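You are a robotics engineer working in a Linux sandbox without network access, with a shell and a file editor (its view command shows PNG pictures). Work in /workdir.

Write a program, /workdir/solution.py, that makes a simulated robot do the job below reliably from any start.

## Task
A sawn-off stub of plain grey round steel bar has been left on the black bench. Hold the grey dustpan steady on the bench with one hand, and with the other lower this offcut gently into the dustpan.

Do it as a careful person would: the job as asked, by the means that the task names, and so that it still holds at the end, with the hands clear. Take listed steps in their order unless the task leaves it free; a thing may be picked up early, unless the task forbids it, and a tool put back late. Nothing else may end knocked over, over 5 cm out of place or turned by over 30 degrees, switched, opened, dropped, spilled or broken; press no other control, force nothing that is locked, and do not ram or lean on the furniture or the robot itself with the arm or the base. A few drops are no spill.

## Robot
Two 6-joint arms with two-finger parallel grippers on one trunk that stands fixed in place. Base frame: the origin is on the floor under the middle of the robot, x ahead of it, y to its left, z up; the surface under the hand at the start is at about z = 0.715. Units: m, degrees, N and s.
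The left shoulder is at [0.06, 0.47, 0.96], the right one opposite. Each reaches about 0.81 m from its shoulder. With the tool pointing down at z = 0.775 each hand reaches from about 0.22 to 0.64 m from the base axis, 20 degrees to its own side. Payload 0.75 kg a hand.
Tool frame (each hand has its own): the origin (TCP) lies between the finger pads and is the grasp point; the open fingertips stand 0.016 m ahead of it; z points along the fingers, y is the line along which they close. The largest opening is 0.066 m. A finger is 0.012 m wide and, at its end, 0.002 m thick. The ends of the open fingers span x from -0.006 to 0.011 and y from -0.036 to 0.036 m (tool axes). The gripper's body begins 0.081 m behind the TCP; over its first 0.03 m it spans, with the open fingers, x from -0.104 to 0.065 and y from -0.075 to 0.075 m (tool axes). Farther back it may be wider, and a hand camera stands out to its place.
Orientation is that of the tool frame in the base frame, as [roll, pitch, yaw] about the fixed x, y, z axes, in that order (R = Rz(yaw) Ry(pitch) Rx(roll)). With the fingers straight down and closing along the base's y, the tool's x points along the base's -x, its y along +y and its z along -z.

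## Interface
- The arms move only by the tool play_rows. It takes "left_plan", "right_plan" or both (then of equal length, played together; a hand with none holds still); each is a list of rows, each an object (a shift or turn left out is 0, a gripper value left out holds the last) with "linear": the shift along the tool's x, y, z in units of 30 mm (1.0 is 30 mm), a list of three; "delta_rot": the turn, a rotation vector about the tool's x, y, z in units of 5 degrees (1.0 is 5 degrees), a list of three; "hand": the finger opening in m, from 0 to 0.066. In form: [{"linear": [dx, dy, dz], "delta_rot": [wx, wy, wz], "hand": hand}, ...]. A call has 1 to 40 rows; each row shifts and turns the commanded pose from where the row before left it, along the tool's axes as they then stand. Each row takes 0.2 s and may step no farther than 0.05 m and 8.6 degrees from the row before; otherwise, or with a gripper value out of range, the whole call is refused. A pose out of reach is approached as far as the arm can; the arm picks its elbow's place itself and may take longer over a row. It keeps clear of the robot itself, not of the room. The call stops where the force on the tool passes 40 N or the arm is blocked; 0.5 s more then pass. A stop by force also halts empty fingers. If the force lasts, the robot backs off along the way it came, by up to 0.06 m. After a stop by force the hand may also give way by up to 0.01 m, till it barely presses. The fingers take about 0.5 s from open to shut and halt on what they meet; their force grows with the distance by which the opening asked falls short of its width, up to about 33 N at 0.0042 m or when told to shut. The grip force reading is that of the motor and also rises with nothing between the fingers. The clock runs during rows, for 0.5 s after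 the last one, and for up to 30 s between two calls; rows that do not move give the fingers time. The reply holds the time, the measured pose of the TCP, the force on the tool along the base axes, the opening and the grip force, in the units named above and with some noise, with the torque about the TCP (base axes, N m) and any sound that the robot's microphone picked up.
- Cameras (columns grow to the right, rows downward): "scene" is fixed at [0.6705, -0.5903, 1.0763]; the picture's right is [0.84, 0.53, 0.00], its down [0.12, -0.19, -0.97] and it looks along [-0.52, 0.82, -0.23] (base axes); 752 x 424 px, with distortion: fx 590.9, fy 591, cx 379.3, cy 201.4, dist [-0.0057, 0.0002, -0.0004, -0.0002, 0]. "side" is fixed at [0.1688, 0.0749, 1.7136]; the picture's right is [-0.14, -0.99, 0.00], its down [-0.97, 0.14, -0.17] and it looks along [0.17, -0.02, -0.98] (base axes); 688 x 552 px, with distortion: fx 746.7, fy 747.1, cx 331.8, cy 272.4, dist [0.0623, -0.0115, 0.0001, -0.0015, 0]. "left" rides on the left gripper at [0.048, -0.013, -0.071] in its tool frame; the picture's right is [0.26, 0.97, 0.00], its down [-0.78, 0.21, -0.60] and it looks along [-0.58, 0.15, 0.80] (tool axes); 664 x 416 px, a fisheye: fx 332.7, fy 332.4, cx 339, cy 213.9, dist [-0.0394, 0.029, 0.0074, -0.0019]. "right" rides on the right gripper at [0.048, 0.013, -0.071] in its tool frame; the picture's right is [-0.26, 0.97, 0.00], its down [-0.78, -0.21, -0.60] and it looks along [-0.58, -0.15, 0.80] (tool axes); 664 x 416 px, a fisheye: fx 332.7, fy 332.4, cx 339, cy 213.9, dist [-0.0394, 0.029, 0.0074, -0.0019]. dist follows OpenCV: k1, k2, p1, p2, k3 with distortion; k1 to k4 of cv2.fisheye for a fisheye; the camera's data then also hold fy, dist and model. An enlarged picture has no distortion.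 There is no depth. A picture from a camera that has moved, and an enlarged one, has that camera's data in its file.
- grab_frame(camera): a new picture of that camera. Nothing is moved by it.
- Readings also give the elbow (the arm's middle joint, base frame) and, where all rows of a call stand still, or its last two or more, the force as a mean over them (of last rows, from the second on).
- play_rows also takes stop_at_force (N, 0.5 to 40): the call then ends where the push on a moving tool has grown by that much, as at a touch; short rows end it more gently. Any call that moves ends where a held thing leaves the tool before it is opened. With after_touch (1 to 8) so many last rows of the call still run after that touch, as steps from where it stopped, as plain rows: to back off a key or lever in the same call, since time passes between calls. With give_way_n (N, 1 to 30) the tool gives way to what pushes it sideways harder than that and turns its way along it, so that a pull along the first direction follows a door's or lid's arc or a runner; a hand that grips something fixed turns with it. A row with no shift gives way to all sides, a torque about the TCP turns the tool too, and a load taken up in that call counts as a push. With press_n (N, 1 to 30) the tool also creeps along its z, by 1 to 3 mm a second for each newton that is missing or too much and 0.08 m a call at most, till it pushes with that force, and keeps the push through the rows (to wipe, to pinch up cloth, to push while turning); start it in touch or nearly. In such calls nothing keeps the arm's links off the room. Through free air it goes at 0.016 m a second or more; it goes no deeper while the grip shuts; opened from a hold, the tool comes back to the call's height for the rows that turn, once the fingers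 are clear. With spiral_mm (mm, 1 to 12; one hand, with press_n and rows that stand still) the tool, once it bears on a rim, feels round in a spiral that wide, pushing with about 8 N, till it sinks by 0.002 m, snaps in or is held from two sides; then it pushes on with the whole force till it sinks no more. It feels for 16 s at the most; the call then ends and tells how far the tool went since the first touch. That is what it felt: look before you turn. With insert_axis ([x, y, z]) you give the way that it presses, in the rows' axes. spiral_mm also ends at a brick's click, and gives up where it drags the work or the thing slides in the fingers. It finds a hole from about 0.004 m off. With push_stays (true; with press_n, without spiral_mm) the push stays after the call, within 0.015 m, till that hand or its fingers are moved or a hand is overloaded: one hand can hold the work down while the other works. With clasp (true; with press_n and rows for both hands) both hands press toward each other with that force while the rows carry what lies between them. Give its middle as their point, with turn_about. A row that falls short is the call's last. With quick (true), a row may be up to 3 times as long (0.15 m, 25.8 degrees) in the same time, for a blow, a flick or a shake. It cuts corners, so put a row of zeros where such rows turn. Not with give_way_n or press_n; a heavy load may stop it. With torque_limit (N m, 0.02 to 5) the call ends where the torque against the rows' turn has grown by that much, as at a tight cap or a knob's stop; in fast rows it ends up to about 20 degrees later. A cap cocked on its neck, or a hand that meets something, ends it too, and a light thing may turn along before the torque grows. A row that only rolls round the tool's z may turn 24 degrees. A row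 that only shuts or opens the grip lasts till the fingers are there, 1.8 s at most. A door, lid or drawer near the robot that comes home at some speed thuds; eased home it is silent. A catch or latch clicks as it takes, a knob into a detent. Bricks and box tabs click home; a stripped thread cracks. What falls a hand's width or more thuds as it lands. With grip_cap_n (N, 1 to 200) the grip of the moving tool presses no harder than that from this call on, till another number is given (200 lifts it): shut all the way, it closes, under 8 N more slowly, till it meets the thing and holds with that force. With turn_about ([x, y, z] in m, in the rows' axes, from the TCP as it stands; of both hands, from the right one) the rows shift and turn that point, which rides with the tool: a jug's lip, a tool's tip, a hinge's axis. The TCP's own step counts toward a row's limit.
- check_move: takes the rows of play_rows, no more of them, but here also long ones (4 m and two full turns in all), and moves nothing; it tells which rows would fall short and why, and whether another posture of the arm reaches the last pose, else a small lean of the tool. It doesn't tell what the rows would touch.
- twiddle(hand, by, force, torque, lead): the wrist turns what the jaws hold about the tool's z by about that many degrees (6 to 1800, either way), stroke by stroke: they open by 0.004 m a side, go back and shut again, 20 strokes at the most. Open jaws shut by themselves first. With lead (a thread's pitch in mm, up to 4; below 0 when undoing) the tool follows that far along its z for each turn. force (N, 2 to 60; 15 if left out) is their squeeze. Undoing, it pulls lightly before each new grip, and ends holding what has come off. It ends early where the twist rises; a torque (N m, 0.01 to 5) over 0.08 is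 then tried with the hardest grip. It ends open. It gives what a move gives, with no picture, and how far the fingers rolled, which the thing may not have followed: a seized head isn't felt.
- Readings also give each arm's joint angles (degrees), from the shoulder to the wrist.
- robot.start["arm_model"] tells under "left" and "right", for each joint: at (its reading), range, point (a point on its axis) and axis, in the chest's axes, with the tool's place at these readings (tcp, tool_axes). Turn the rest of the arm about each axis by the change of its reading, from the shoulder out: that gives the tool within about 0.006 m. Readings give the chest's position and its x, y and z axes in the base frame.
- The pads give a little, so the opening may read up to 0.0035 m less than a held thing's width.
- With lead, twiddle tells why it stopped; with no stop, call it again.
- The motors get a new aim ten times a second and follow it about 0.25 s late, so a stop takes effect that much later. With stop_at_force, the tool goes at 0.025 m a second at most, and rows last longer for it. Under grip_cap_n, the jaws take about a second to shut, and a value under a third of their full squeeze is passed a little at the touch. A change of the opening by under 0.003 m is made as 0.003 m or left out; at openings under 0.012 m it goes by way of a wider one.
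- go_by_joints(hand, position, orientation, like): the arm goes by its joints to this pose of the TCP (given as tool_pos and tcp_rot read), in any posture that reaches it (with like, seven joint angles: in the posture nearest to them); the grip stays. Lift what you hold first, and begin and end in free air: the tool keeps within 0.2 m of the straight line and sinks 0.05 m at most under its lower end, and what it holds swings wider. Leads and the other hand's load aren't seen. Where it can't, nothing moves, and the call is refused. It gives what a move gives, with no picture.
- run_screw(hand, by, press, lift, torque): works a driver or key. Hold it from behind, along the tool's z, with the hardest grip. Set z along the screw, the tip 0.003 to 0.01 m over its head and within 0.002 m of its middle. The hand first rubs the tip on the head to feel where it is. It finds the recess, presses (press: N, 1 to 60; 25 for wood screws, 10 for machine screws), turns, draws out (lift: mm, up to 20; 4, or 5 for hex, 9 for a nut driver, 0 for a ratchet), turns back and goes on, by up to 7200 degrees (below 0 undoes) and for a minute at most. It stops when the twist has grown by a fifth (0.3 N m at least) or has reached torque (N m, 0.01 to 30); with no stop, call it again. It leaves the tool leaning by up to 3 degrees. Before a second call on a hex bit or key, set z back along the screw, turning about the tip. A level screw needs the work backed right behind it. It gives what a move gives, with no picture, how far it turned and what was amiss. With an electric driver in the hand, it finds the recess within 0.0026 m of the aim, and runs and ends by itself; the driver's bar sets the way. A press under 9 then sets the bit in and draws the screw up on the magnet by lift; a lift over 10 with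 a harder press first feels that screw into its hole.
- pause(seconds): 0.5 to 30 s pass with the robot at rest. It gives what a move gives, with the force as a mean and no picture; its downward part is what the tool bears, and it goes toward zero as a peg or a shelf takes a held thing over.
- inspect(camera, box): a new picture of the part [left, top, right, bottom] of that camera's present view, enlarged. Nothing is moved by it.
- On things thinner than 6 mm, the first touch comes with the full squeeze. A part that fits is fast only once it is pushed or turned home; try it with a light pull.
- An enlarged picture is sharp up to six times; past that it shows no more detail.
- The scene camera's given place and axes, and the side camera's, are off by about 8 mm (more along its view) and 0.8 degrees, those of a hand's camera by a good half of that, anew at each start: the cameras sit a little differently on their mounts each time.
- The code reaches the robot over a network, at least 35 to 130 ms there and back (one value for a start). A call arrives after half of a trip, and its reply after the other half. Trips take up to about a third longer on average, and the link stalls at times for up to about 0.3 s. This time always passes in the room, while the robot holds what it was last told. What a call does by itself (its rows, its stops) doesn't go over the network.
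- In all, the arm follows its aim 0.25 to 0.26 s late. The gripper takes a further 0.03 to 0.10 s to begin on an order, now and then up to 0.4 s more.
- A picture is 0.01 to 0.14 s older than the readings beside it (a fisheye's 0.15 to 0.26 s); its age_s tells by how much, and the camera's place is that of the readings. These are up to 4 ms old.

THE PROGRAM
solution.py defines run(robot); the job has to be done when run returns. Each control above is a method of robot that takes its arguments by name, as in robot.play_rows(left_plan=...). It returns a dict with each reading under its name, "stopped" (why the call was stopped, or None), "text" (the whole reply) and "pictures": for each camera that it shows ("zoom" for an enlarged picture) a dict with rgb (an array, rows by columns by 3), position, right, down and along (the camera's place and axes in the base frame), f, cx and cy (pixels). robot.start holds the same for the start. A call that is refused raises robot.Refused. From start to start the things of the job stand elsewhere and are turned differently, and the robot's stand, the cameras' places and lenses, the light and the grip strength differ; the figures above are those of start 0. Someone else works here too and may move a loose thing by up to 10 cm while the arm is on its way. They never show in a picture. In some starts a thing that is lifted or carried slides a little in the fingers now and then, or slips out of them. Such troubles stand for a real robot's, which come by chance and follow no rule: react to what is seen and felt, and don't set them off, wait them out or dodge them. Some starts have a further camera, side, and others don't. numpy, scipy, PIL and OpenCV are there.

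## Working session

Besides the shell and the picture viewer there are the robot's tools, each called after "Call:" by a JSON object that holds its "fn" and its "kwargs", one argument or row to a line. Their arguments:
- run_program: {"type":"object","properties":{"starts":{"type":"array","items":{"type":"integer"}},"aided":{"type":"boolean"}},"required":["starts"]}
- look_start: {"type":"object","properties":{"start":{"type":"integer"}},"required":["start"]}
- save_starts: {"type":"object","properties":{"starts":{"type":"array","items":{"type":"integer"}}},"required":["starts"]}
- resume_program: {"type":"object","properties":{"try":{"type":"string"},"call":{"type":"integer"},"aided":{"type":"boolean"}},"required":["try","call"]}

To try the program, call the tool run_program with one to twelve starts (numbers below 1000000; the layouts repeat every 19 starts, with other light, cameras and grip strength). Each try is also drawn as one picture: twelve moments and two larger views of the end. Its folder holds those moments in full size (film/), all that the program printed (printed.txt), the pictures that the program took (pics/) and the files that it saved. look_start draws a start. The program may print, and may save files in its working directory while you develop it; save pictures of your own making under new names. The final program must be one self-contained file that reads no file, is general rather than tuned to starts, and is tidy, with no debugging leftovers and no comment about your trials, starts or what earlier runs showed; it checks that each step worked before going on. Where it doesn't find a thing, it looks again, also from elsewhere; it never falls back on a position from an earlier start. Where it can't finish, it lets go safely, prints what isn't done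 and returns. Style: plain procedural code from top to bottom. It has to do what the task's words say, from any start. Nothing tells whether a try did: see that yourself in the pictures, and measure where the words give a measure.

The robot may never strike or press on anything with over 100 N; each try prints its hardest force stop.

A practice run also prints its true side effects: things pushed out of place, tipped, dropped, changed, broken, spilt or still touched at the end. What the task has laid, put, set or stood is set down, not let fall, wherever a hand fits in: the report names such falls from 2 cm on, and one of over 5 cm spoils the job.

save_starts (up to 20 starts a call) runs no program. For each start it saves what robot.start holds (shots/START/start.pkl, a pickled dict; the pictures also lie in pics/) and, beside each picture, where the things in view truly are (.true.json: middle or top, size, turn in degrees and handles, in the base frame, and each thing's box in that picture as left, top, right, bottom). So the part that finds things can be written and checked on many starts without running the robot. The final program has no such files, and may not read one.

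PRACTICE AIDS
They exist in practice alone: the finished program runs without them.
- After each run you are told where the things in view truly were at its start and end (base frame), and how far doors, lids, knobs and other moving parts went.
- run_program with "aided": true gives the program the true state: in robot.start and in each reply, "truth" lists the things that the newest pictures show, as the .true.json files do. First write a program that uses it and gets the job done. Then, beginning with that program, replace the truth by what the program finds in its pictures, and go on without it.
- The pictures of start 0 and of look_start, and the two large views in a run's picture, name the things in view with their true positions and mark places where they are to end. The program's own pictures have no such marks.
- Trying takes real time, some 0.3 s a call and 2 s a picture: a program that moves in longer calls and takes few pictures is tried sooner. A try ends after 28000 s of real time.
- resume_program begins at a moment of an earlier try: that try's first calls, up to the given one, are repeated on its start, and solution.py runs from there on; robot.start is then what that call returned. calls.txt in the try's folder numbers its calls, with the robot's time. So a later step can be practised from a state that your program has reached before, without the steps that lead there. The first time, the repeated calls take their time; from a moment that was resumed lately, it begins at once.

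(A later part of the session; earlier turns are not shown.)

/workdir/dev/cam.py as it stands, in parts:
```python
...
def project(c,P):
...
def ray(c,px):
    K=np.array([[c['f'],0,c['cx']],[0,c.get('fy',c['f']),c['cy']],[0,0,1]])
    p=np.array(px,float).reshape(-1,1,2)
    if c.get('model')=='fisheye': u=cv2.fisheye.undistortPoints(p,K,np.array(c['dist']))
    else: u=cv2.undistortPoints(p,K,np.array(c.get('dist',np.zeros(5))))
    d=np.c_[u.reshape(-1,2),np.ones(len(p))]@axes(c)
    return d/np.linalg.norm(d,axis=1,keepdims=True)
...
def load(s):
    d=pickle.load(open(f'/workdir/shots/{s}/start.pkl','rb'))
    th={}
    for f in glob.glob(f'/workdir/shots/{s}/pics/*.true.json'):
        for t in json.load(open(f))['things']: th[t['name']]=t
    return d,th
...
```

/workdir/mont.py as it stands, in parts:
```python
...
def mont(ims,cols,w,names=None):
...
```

View /workdir/v/a.png

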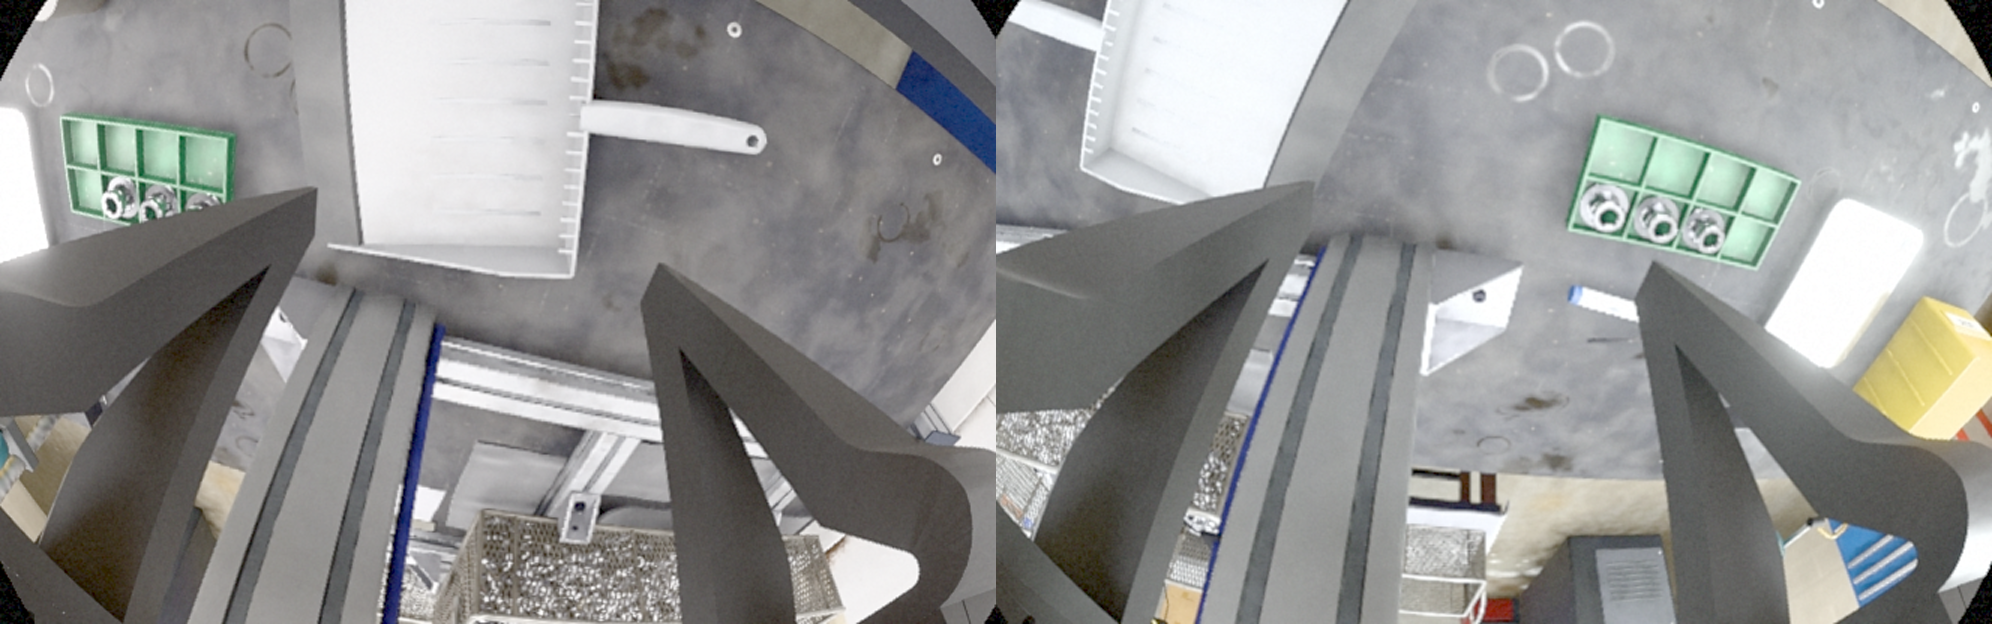

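```bash
cd /workdir/dev && cat > ba.py <<'E'
# shape measurement by bundle adjustment (dev only)
from cam import *
from scipy.optimize import least_squares
np.set_printoptions(precision=4,suppress=True,linewidth=200)
def grey(c):
    if 'grey' not in c: c['grey']=cv2.GaussianBlur(c['rgb'].astype('f4').mean(2),(0,0),0.8)
    return c['grey']
def samp(img,px):
    px=px.astype('f4');return cv2.remap(img,px[...,0],px[...,1],cv2.INTER_LINEAR,borderMode=cv2.BORDER_REPLICATE)
def unit(v): return v/(np.linalg.norm(v,axis=-1,keepdims=True)+1e-12)
def normals(c,P,T,I):
    u=project(c,P);t=unit(project(c,P+1e-4*T)-u);n=t[:,::-1]*[1,-1]
    s=np.sign(((u-project(c,P+1e-4*I))*n).sum(1));return u,n*s[:,None],t
def peaks(c,u,n,t,reach):
    o=np.arange(-reach-2,reach+3.)
    base=u[:,None]+n[:,None]*o[None,:,None]
    v=sum(samp(grey(c),base+k*t[:,None]) for k in(-1.5,0,1.5))/3
    g=v[:,:-2]-v[:,2:];a,b,d=g[:,:-2],g[:,1:-1],g[:,2:]
    rel=b/(v[:,2:-2]+15)
    ok=(b>=a)&(b>d)&(rel>0.04)
    return o[2:-2]+np.where(ok,0.5*(a-d)/(a-2*b+d-1e-6),0),np.where(ok,rel**2/(rel**2+0.12**2),0)
def fit(model,x0,sig,scales,prior=None):
    x=np.array(x0,float);prior=x.copy() if prior is None else prior
    for sc in scales:
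        c,P,T,I,vis=model(x);u,n,t=normals(c,P,T,I)
        H,W=c['rgb'].shape[:2];vis=vis&(u>3).all(1)&(u<[W-4,H-4]).all(1)
        off,st=peaks(c,u,n,t,int(2.5*sc+2));st=st*vis[:,None]
        J=np.stack([((project(*model(x+0.01*s)[:2])-u)*n).sum(1)/0.01 for s in np.diag(sig)],1)
        dx=np.zeros(len(x))
        for it in range(4):
            w=st*np.exp(-0.5*((off-(J@dx)[:,None])/sc)**2);k=w.argmax(1);i=np.arange(len(k))
            d=off[i,k];cf=w[i,k];wt=cf/max(sc,1.5)**2
            dx=np.linalg.solve(J.T@(J*wt[:,None])+np.eye(len(x)),J.T@(wt*d)+(prior-x)/sig)
        x=x+dx*sig
    return x,cf.sum()/max(vis.sum(),1),u+n*d[:,None],n,cf
def seg(a,b,n): return np.array(a)+(np.array(b)-np.array(a))*((np.arange(n)+.5)/n)[:,None],np.tile(unit(np.array(b,float)-a),(n,1))
def moved(c,d,w,piv=None):
    R=Rot.from_rotvec(w).as_matrix();piv=c['position'] if piv is None else piv
    return dict(c,position=piv+R@(c['position']-piv)+d,right=R@c['right'],down=R@c['down'],along=R@c['along'])
def bundle(models,xs,sigs,priors,s,ssig,rounds,scales):
    s0=s.copy()
    for r in range(rounds):
        A=np.eye(len(s));b=(s0-s)/ssig;sc=[]
        for i,m in enumerate(models):
            xs[i],q,tg,n,cf=fit(lambda x:m(x,s),xs[i],sigs[i],scales(r),priors[i]);sc.append(q)
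            if q<0.25: continue
            f=lambda x,s_:((project(*m(x,s_)[:2])-tg)*n).sum(1)*np.sqrt(cf)
            r0=f(xs[i],s)
            Jx=np.stack([(f(xs[i]+.01*e,s)-r0)/.01 for e in np.diag(sigs[i])],1);Js=np.stack([(f(xs[i],s+.01*e)-r0)/.01 for e in np.diag(ssig)],1)
            Hx=np.linalg.inv(Jx.T@Jx+np.eye(Jx.shape[1]));gx=-Jx.T@r0+(priors[i]-xs[i])/sigs[i];B=Js.T@Jx
            A+=Js.T@Js-B@Hx@B.T;b+=-Js.T@r0-B@Hx@gx
        s=s+np.linalg.solve(A,b)*ssig
        print(r,np.round(np.percentile(sc,[0,10,50]),2),s*1000)
    return s,xs,sc
E
cat > t3.py <<'E'
from ba import *
np.set_printoptions(precision=1)
def toolcam(c,h):
    sg=1 if h=='left' else -1
    al=unit(np.array([-0.5764,0.1527*sg,0.8027]));ri=unit(np.array([0.1527*sg,0.5764,0]))
    grey(c);return dict(c,position=np.array([0.0482,-0.0128*sg,-0.0702]),along=al,right=ri,down=np.cross(al,ri))
d,_=load(16);c=toolcam(d['pictures']['left'],'left')
for px,y in[((317,188),-.033),((315,232),-.033),((280,295),-.033),((165,620),-.033),((660,263),.033),((641,305),.033),((685,620),.033)]:
    r=ray(c,np.array(px)/1.5)[0];print((c['position']+r*(y-c['position'][1])/r[1])*1000)
def mk(c):
    def m(x,s):
        x1,x2,z1,xc,ya0,xa,ya,z2,yc=s;E=[];I=[]
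        for g in(-1,1):
            for a,b,n,i in[((x1,g*ya0,z1),(xa,g*ya,-0.02),14,(-1,-g,0)),((x1,g*.033,z1),(x2,g*.033,z2),8,(0,0,-1)),((x2,g*.033,z2),(xc,g*yc,-0.04),14,(1,g,0))]:
                E.append(seg(a,b,n));I+= [i]*n
        P=np.vstack([e[0] for e in E]);return moved(c,x[:3],x[3:]),P,np.vstack([e[1] for e in E]),np.array(I,float),np.ones(len(P),bool)
    return m
s=np.array([0.008,-0.002,0.016,-0.02,0.035,0.018,0.055,0.016,0.033])
# outer edge from two hand-picked pixels per finger
m=mk(c)
def res(v):
    s_=s.copy();s_[[0,1,3,5,6]]=v[3:];cc=moved(c,v[:3],np.zeros(3));out=list(v[:3]/0.004)
    for P,px in[((s_[0],-.034,.016),(314,187)),((s_[1],-.033,.016),(315,232)),((s_[0],.034,.016),(662,263)),((s_[1],.033,.016),(641,305))]: out+=list(project(cc,P)-np.array(px)/1.5)
    for a,b,pxs in[((s_[0],-.035,.016),(s_[5],-s_[6],-.02),[(150,222),(0,262)]),((s_[0],.035,.016),(s_[5],s_[6],-.02),[(915,445)]),((s_[1],-.033,.016),(s_[3],-.033,-.04),[(165,620)]),((s_[1],.033,.016),(s_[3],.033,-.04),[(685,620)])]:
        u=project(cc,np.array(a)+np.outer(np.linspace(0,1.6,2000),np.array(b)-a))
        out+=[np.linalg.norm(u-np.array(p)/1.5,axis=1).min() for p in pxs]
    return out
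v=least_squares(res,np.r_[0,0,0,s[[0,1,3,5,6]]],x_scale=0.001,diff_step=None).x;print(v*1000);s[[0,1,3,5,6]]=v[3:]
models=[];xs=[];sig=np.array([.003,.003,.003,.005,.005,.005])
for k in range(40):
    d,_=load(k)
    for h in('left','right'):
        m=mk(toolcam(d['pictures'][h],h));models.append(m)
        best=max((fit(lambda x:m(x,s),np.r_[a,b,0,0,0,0],sig,[8,5,3,2],np.zeros(6)) for a in(-.004,0,.004) for b in(-.004,0,.004)),key=lambda r:r[1]);xs.append(best[0])
s,xs,sc=bundle(models,xs,[sig]*80,[np.zeros(6)]*80,s,np.full(9,.005),6,lambda r:[3,2,1.2])
X=np.array(xs);print(X.mean(0)*1000,X.std(0)*1000,np.abs(X).max(0)*1000);print(X[::2].mean(0)*1000,X[1::2].mean(0)*1000)
import sys;sys.path.append('..');from mont import mont
ims=[]
for i in np.argsort(sc)[:6]:
    c,P=models[i](xs[i],s)[:2];im=(255*(c['rgb'][...,::-1]/255.)**.6).astype('u1').copy()
    for u in project(c,P): cv2.circle(im,tuple(np.round(u).astype(int)),1,(0,0,255),-1)
    ims.append(im)
cv2.imwrite('../v/b.jpg',mont(ims,3,520))
E
time python3 t3.py
```

```text
[ 18.4 -33.   -6.8]
[ 10.8 -33.   -6.1]
[  8.9 -33.  -20.5]
[ -0. -33. -61.]
[ 5.7 33.  22.2]
[-5.6 33.  21.7]
[-17.5  33.  -46.9]
[ 0.   5.2  4.3 10.1  0.4 -9.4 18.4 46.2]
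0 [0.1 0.1 0.1] [11.8  2.  15.9 -6.1 35.3 21.5 46.7 16.  32.3]
1 [0.  0.1 0.1] [11.5  1.5 15.8 -6.  35.2 23.2 46.8 15.7 32.2]
2 [0.1 0.1 0.1] [11.6  1.9 17.6 -5.8 35.5 24.8 47.7 17.5 32.3]
3 [0.  0.1 0.1] [12.3  2.6 19.4 -5.3 34.4 26.6 45.5 19.3 32.5]
4 [0.  0.1 0.1] [12.   2.3 19.6 -5.  33.2 27.2 46.7 19.3 32.5]
5 [0.  0.1 0.1] [10.9  1.1 20.1 -5.7 30.1 26.8 50.4 19.8 32.5]
[ 2.2 -0.4  0.1  0.5  0.6 -0.1] [3.4 4.2 2.9 1.6 1.  1.2] [11.9  7.6  9.1  4.9  4.6  5.3]
[ 1.9 -1.2  0.5  0.6  0.6  0. ] [ 2.5  0.3 -0.3  0.4  0.6 -0.2]
real	0m7.812s
user	0m7.686s
sys	0m0.280s
```

View /workdir/v/b.jpg

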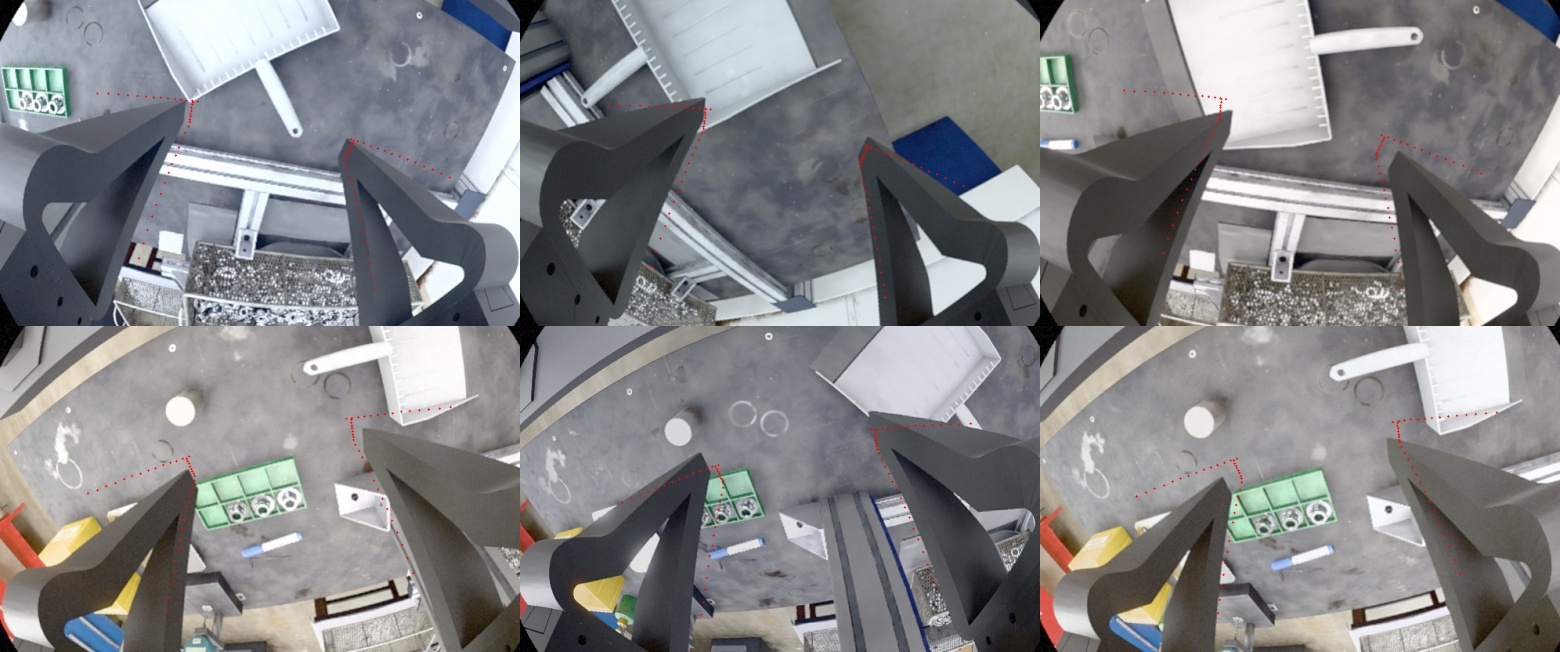

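```bash
cd /workdir/dev && sed -i 's/np.array(I,float),np.ones/-np.array(I,float),np.ones/; s/^v=least_squares.*/s=np.array([0.0105,0.0,0.016,-0.012,0.034,0.0105,0.052,0.016,0.033])/' t3.py && time python3 t3.py | tail -9
```

```text
[-17.5  33.  -46.9]
0 [0.3 0.4 0.5] [  7.5  -1.6  17.5 -14.5  36.5  10.3  49.4  17.5  33.4]
1 [0.3 0.4 0.5] [  6.4  -1.7  17.7 -15.   38.3  12.   45.1  17.6  33.7]
2 [0.3 0.4 0.5] [  5.8  -1.7  17.7 -15.6  39.3  12.5  43.8  17.7  34.1]
3 [0.3 0.4 0.5] [  5.5  -1.8  17.8 -16.5  39.6  12.7  43.5  17.8  34.7]
4 [0.4 0.5 0.6] [  5.3  -1.8  18.  -17.7  40.   12.6  43.6  17.9  35.4]
5 [0.4 0.5 0.6] [  5.1  -1.9  18.1 -19.3  40.4  12.5  43.8  18.   36.3]
[-0.  -0.2 -0.   0.4  0.6 -0.1] [2.8 2.8 3.8 4.3 1.9 4.6] [ 8.8  5.7  9.6 10.2  3.9 10.3]
[-0.3 -0.1  0.3  2.   1.1 -0.6] [ 0.2 -0.4 -0.3 -1.2  0.1  0.5]
real	0m8.716s
user	0m8.716s
sys	0m0.195s
```

View /workdir/v/b.jpg

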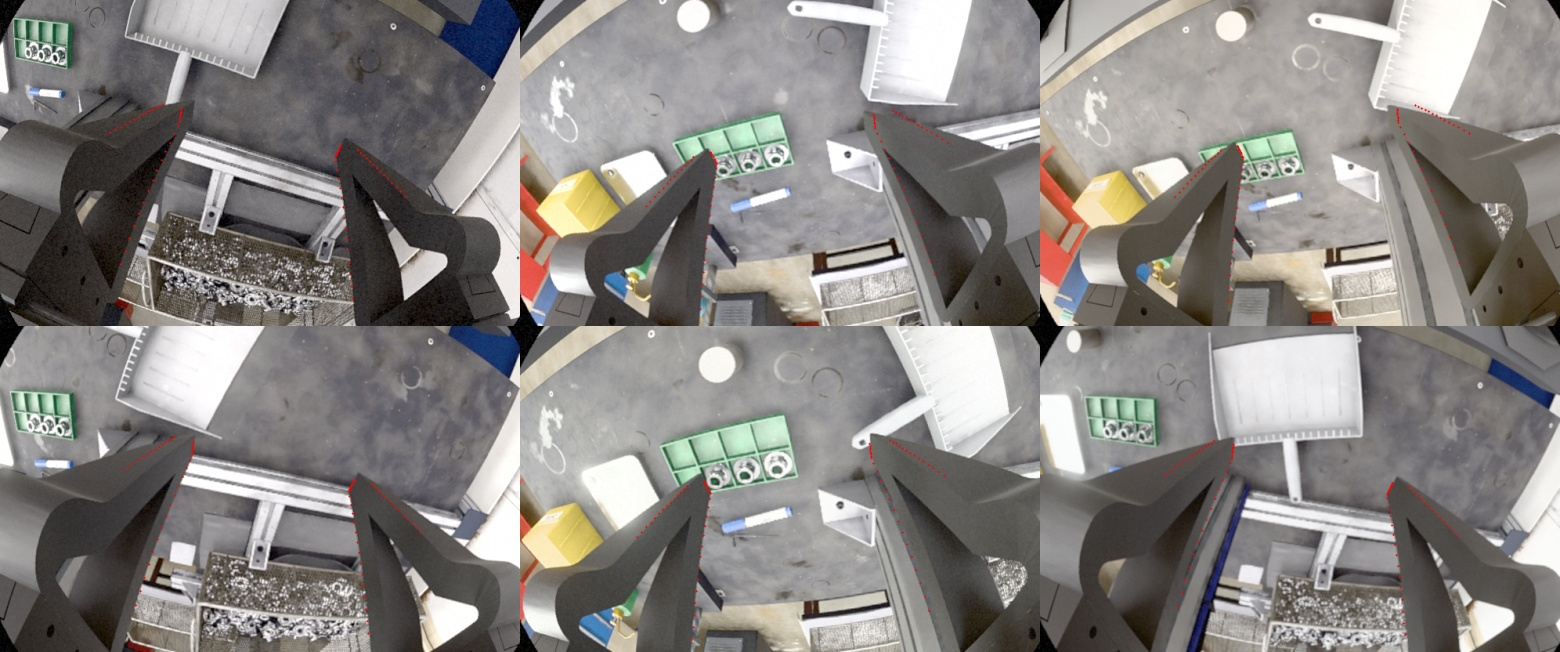

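```bash
cd /workdir/dev && cat > t3.py <<'E'
from ba import *
np.set_printoptions(precision=1)
def toolcam(c,h):
    sg=1 if h=='left' else -1
    al=unit(np.array([-0.5764,0.1527*sg,0.8027]));ri=unit(np.array([0.1527*sg,0.5764,0]))
    grey(c);return dict(c,position=np.array([0.0482,-0.0128*sg,-0.0702]),along=al,right=ri,down=np.cross(al,ri))
d,_=load(16);c=moved(toolcam(d['pictures']['left'],'left'),np.array([0,.0052,.0043]),np.zeros(3))
def bp(px,ax,val):
    r=ray(c,np.array(px)/1.5)[0];return c['position']+r*(val-c['position'][ax])/r[ax]
pts=np.array([bp((130,227),2,-.012),bp((313,187),2,.016),bp((317,190),2,.016),bp((315,232),2,.016),bp((215,460),1,-.033),
 bp((830,375),2,-.012),bp((663,263),2,.016),bp((658,265),2,.016),bp((641,305),2,.016),bp((668,500),1,.033)])
print(pts*1000)
def mk(c,sg):
    def m(x,s):
        Q=s.reshape(2,5,3)*[1,sg,1];E=[];I=[]
        for g,q in zip((-sg,sg),Q):
            for a,b,n,i in[(q[0],q[1],14,(1,g,0)),(q[2],q[3],8,(0,-g,1)),(q[3],q[4],14,(-1,-g,0))]:
                E.append(seg(a,b,n));I+= [i]*n
        P=np.vstack([e[0] for e in E]);return moved(c,x[:3],x[3:]),P,np.vstack([e[1] for e in E]),np.array(I,float),np.ones(len(P),bool)
    return m
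s=pts.ravel();ssig=np.full((10,3),.004);ssig[:,2]=1e-6;ssig[[0,5],2]=.004
models=[];xs=[];sig=np.array([.003,.003,.003,.005,.005,.005])
for k in range(40):
    d,_=load(k)
    for h in('left','right'):
        m=mk(toolcam(d['pictures'][h],h),1 if h=='left' else -1);models.append(m)
for rep in range(2):
    xs=[max((fit(lambda x:m(x,s),np.r_[a,b,0,0,0,0],sig,[12,8,5,3,2],np.zeros(6)) for a in(-.004,0,.004) for b in(-.004,0,.004)),key=lambda r:r[1])[0] for m in models]
    s,xs,sc=bundle(models,xs,[sig]*80,[np.zeros(6)]*80,s,ssig.ravel(),3,lambda r:[3,2,1.2])
X=np.array(xs);print(X.mean(0)*1000,X.std(0)*1000,np.abs(X).max(0)*1000);print(X[::2].mean(0)*1000,X[1::2].mean(0)*1000);print(np.sort(sc)[:8]*100)
import sys;sys.path.append('..');from mont import mont
ims=[]
for i in np.argsort(sc)[:3]:
    c,P=models[i](xs[i],s)[:2];im=(255*(c['rgb'][...,::-1]/255.)**.6).astype('u1').copy()
    for u in project(c,P): cv2.circle(im,tuple(np.round(u).astype(int)),1,(0,0,255),-1)
    ims.append(im)
cv2.imwrite('../v/b.jpg',mont(ims,3,560))
E
time python3 t3.py
```

```text
[[ 11.9 -55.7 -12. ]
 [  9.8 -34.5  16. ]
 [  9.3 -33.7  16. ]
 [  0.4 -33.4  16. ]
 [ -8.4 -33.  -32.1]
 [ 12.5  60.7 -12. ]
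 [ 10.8  33.6  16. ]
 [ 10.   32.8  16. ]
 [  0.3  33.2  16. ]
 [ -8.   33.  -25.6]]
0 [0.5 0.5 0.6] [ 15.6 -49.9 -17.9   9.3 -34.   16.   10.5 -33.1  16.   -0.1 -32.9  16.   -6.2 -32.6 -32.1  16.1  51.2 -21.7   9.1  33.4  16.    9.9  31.8  16.   -0.7  31.9  16.  -14.1  35.  -25.6]
1 [0.5 0.6 0.7] [ 15.1 -49.5 -16.    9.2 -34.6  16.   10.4 -32.9  16.   -0.3 -32.7  16.  -11.  -34.6 -32.1  16.1  47.9 -18.4   9.   33.7  16.   10.2  31.8  16.   -0.6  31.9  16.  -14.7  35.4 -25.6]
2 [0.6 0.7 0.7] [ 15.2 -48.9 -15.3   9.3 -34.6  16.    9.6 -32.8  16.   -0.4 -32.7  16.  -15.5 -36.5 -32.1  16.   47.7 -17.8   9.1  33.7  16.   10.2  31.9  16.   -0.6  31.9  16.  -14.7  35.5 -25.6]
0 [0.5 0.6 0.8] [ 15.4 -49.1 -16.2   9.2 -34.7  16.   10.  -32.9  16.   -0.4 -32.8  16.  -17.1 -37.2 -32.1  16.4  47.3 -18.9   9.1  33.5  16.   10.2  31.8  16.   -0.6  31.8  16.  -14.6  35.3 -25.6]
1 [0.5 0.7 0.8] [ 15.4 -49.1 -16.1   9.2 -34.7  16.    9.9 -32.9  16.   -0.5 -32.8  16.  -17.4 -37.3 -32.1  16.5  47.2 -19.    9.1  33.4  16.   10.3  31.8  16.   -0.6  31.8  16.  -14.6  35.3 -25.6]
2 [0.5 0.7 0.8] [ 15.4 -49.  -16.1   9.2 -34.7  16.    9.9 -32.9  16.   -0.5 -32.8  16.  -17.4 -37.3 -32.1  16.5  47.2 -19.    9.1  33.4  16.   10.3  31.8  16.   -0.6  31.8  16.  -14.6  35.3 -25.6]
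[ 0.  -0.5  0.3 -0.8  0.   0.6] [2.8 2.5 3.7 2.6 1.3 3.6] [ 8.6  5.   9.3  7.6  4.9 10.5]
[-0.1 -0.5  0.3 -0.8  0.2  0.5] [ 0.1 -0.5  0.4 -0.9 -0.1  0.6]
[46.6 59.1 59.8 60.5 61.8 63.3 63.5 64.5]
real	0m15.548s
user	0m15.537s
sys	0m0.168s
```

View /workdir/v/b.jpg

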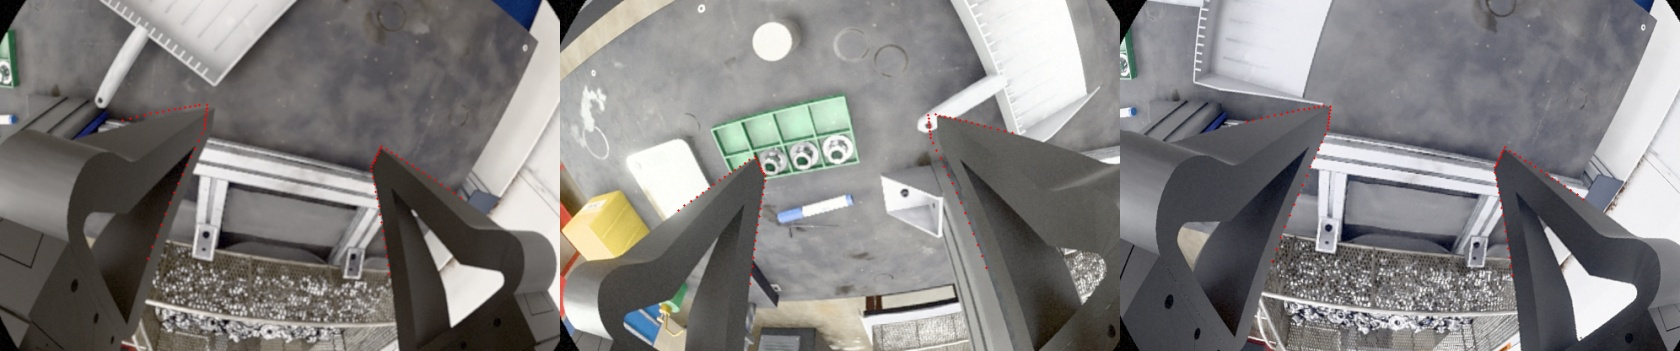

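```bash
cd /workdir/dev
cat > t4.py <<'E'
from ba import *
import sys;sys.path.append('..');from mont import mont
np.set_printoptions(precision=1)
names='xb W H xk xt zt xe zf hz0 hz1 r0 r1 r2 th Wb xbb zb'.split()
s=np.array([-0.046,0.1225,0.052,0.005,0.156,0.006,0.122,0.007,0.044,0.052,0.011,0.012,0.011,0.003,0.1225,-0.046,0.0])
def mk(c,pan,piv):
    grey(c)
    o=np.array(pan['centre'][:2]+[0.715]);Rp=rz(pan['yaw'])
    def m(x,s):
        xb,W,H,xk,xt,zt,xe,zf,hz0,hz1,r0,r1,r2,th,Wb,xbb,zb=s
        cc=moved(c,x[:3],x[3:],piv);e=Rp.T@(cc['position']-o);E=[]
        for g in(-1,1):
            out=g*e[1]-W>0.2*e[2]
            ze=H+(zt-H)*(xe+.005-xk)/(xt-xk)
            E+=[((xb,g*W,H),(xk,g*W,H),6,(0,-g,0),1),((xk,g*W,H),(xt,g*W,zt),16,(0,-g,0),not out),((xbb,g*Wb,zb),(xt,g*Wb,zb),16,(0,-g,1),out),
                ((xe+.005,g*(W-th),ze),(xt,g*(W-th),zt),3,(0,g,0),out),
                ((xb,g*.018,H),(xb,g*W,H),10,(1,0,0),1),((xbb,g*.03,zb),(xbb,g*Wb,zb),8,(1,0,1),xb-e[0]>0.2*e[2]),
                ((xbb,g*Wb,zb),(xb,g*W,H),5,(1,-g,0),(g*e[1]>W)!=(e[0]<xb))]
            a,b=np.array([-0.05,0,hz0]),np.array([-0.16,0,hz1]);mid=(a+b)/2;n=g*unit(np.cross(b-a,e-a))
            E+=[(a+r0*n,mid+r1*n,7,-n,1),(mid+r1*n,b+r2*n,7,-n,1)]
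        E+=[((xe,-W+.006,zf),(xe,W-.006,zf),22,(-1,0,0),1)]
        S=[seg(*q[:3]) for q in E]
        return cc,np.vstack([q[0] for q in S])@Rp.T+o,np.vstack([q[1] for q in S])@Rp.T,np.vstack([np.tile(q[3],(q[2],1)) for q in E])@Rp.T,np.concatenate([np.full(q[2],bool(q[4])) for q in E])
    return m
models=[];sigs=[];tags=[]
fx=np.array([.006]*3+[.01]*3);hx=np.array([.007]*3+[.04]*3)
for k in range(40):
    d,th=load(k)
    for c in('side','scene'): models.append(mk(d['pictures'][c],th['dustpan'],None));sigs.append(fx);tags.append((k,c))
for k in(1,5,7,14):
    L=dict(pickle.load(open(f'../runs/004_start{k}/log.pkl','rb')));pan=load(k)[1]['dustpan']
    for t in('zside','zscene'): models.append(mk(L[t]['pictures']['zoom'],pan,None));sigs.append(fx);tags.append((k,t))
    for t in('l1','l2','l3','r1','r2','r3','r0','l0'):
        h='left' if t[0]=='l' else 'right';models.append(mk(L[t]['pictures'][h],pan,np.array(L[t][h+'_tool_pos'])));sigs.append(hx);tags.append((k,t))
rng=np.random.default_rng(0)
for rep in range(2):
    xs=[max((fit(lambda x:m(x,s),rng.normal(size=6)*g*(j>0),g,[14,9,6,4,3,2],np.zeros(6)) for j in range(3 if g is fx else 10)),key=lambda r:r[1])[0] for m,g in zip(models,sigs)]
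    ssig=np.full(len(s),.004);ssig[1]=1e-6
    s,xs,sc=bundle(models,xs,sigs,[np.zeros(6)]*len(xs),s,ssig,3,lambda r:[3,2,1.2])
print(dict(zip(names,np.round(s*1000,1).tolist())))
for t,x,q in list(zip(tags,xs,sc))[80:]: print(t,x[:3]*1000,np.degrees(x[3:]),round(q,2))
ims=[]
for i in [100,101,91,103,104,106]:
    c,P,_,_,v=models[i](xs[i],s);im=c['rgb'][...,::-1].copy()
    for u in project(c,P[v]): cv2.circle(im,tuple(np.round(u).astype(int)),1,(0,0,255),-1)
    ims.append(cv2.resize(im,(664,440)))
cv2.imwrite('../v/b.jpg',mont(ims,3,620))
E
time python3 t4.py
```

```text
0 [0.4 0.5 0.8] [-45.8 122.5  48.7   5.5 155.3   5.6 124.4   4.9  43.   52.1  11.3  12.   10.5   3.  121.7 -44.7  -0.7]
1 [0.4 0.6 0.8] [-46.2 122.5  47.5   6.4 155.7   4.7 124.4   4.2  42.3  52.1  11.4  12.   10.4   3.4 121.6 -44.9  -0.6]
2 [0.4 0.6 0.8] [-46.4 122.5  47.4   6.4 155.8   4.6 124.2   4.2  42.3  52.4  11.4  12.   10.3   3.4 121.6 -45.1  -0.3]
0 [0.4 0.6 0.8] [-46.3 122.5  47.2   6.5 156.    4.4 124.3   3.9  42.   52.3  11.5  12.   10.3   3.5 121.6 -45.1  -0.5]
1 [0.4 0.6 0.8] [-46.3 122.5  47.1   6.5 156.    4.4 124.3   3.9  42.   52.3  11.5  12.   10.2   3.5 121.6 -45.1  -0.5]
2 [0.4 0.6 0.8] [-46.3 122.5  47.1   6.5 156.    4.3 124.3   3.9  42.   52.3  11.5  11.9  10.2   3.5 121.6 -45.1  -0.5]
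{'xb': -46.3, 'W': 122.5, 'H': 47.1, 'xk': 6.5, 'xt': 156.0, 'zt': 4.3, 'xe': 124.3, 'zf': 3.9, 'hz0': 42.0, 'hz1': 52.3, 'r0': 11.5, 'r1': 11.9, 'r2': 10.2, 'th': 3.5, 'Wb': 121.6, 'xbb': -45.1, 'zb': -0.5}
(1, 'zside') [ 1.4  1.  -5.3] [ 0.2 -0.2 -0.5] 0.91
(1, 'zscene') [-6.8  1.3  4.9] [-0.8 -0.8  0.2] 0.84
(1, 'l1') [-1.3  4.3 -3.7] [-0.6  2.2 -1.1] 0.88
(1, 'l2') [ 1.7  0.1 -2.8] [-0.6  1.7 -0.5] 0.84
(1, 'l3') [ 1.1  3.3 -3.1] [-0.3  1.7 -0.2] 0.61
(1, 'r1') [-0.8  7.3  2. ] [ 0.9 -1.8  0.2] 0.84
(1, 'r2') [-3.5  6.6  2.6] [ 1.1 -1.8  0.8] 0.86
(1, 'r3') [-0.7  4.8  0.1] [-0.6 -1.8  0.4] 0.65
(1, 'r0') [-2.4  2.2  1.3] [-0.2 -2.5  0. ] 0.58
(1, 'l0') [-0.4 -3.   1.7] [-1.6  0.6 -0.7] 0.46
(5, 'zside') [ 1.5  1.9 -6.2] [-0.  -0.   0.2] 0.93
(5, 'zscene') [1.4 4.  0.8] [ 0.  -0.7  0.2] 0.84
(5, 'l1') [0.8 6.  6.8] [ 3.6 -0.6  1.4] 0.84
(5, 'l2') [1.7 9.5 8.3] [ 3.4 -0.3  1.1] 0.82
(5, 'l3') [-0.1  7.8  7.9] [ 3.7 -0.3  0.9] 0.57
(5, 'r1') [ -1.2 -11.2  -6.8] [-0.6  4.  -3.4] 0.84
(5, 'r2') [  5.2 -15.7  -7.4] [-0.4  3.9 -4.2] 0.79
(5, 'r3') [ 3.9 -1.   2.9] [ 2.7  3.4 -3.9] 0.66
(5, 'r0') [-6.8  1.  -0.7] [ 1.   3.5 -3.4] 0.8
(5, 'l0') [-0.5 -0.7 -0.7] [1.5 2.6 0.9] 0.81
(7, 'zside') [  0.4   3.4 -10.2] [ 0.1 -0.1  1. ] 0.97
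(7, 'zscene') [7.7 1.7 8.7] [ 0.7 -0.6  0.3] 0.51
(7, 'l1') [0.9 2.5 1.2] [0.3 1.3 0.9] 0.83
(7, 'l2') [-0.3  0.9  1.5] [-0.1  1.2  1.1] 0.73
(7, 'l3') [ 0.4 -0.6  2.6] [0.9 1.1 1.2] 0.74
(7, 'r1') [ 2.6  1.2 -4.4] [0.2 0.3 2.2] 0.92
(7, 'r2') [ 2.4  0.9 -4.8] [-0.3 -0.6  1. ] 0.87
(7, 'r3') [ 5.9  4.3 -0. ] [ 1.5 -1.1  0.7] 0.89
(7, 'r0') [ 1.   5.6 -3.2] [0.8 0.5 1.7] 0.52
(7, 'l0') [-0.8 -1.2  2.9] [-0.6  1.   0.7] 0.49
(14, 'zside') [-0.7  1.1 -1.9] [-0.   0.3 -0.3] 0.95
(14, 'zscene') [ 7.  -8.6 13. ] [-0.1  0.1 -0. ] 0.83
(14, 'l1') [-2.2  3.3  3.9] [-0.6  2.8 -2.3] 0.87
(14, 'l2') [-2.2  2.9  4.8] [-0.8  2.2 -1.7] 0.76
(14, 'l3') [-0.9  4.1  4.8] [-0.5  2.4 -1.2] 0.69
(14, 'r1') [ 1.2 -0.7  6.4] [ 1.1  2.1 -0.5] 0.95
(14, 'r2') [ 5.8 -1.9  7.2] [ 1.2  2.5 -0.8] 0.89
(14, 'r3') [6.1 6.  9.7] [ 3.1  1.4 -1.3] 0.78
(14, 'r0') [-2.7 -0.5  1.9] [ 2.1  0.6 -0.8] 0.6
(14, 'l0') [-0.9 -3.5  1.9] [-2.5  1.4 -2.4] 0.54
real	0m53.785s
user	0m53.593s
sys	0m0.304s
```

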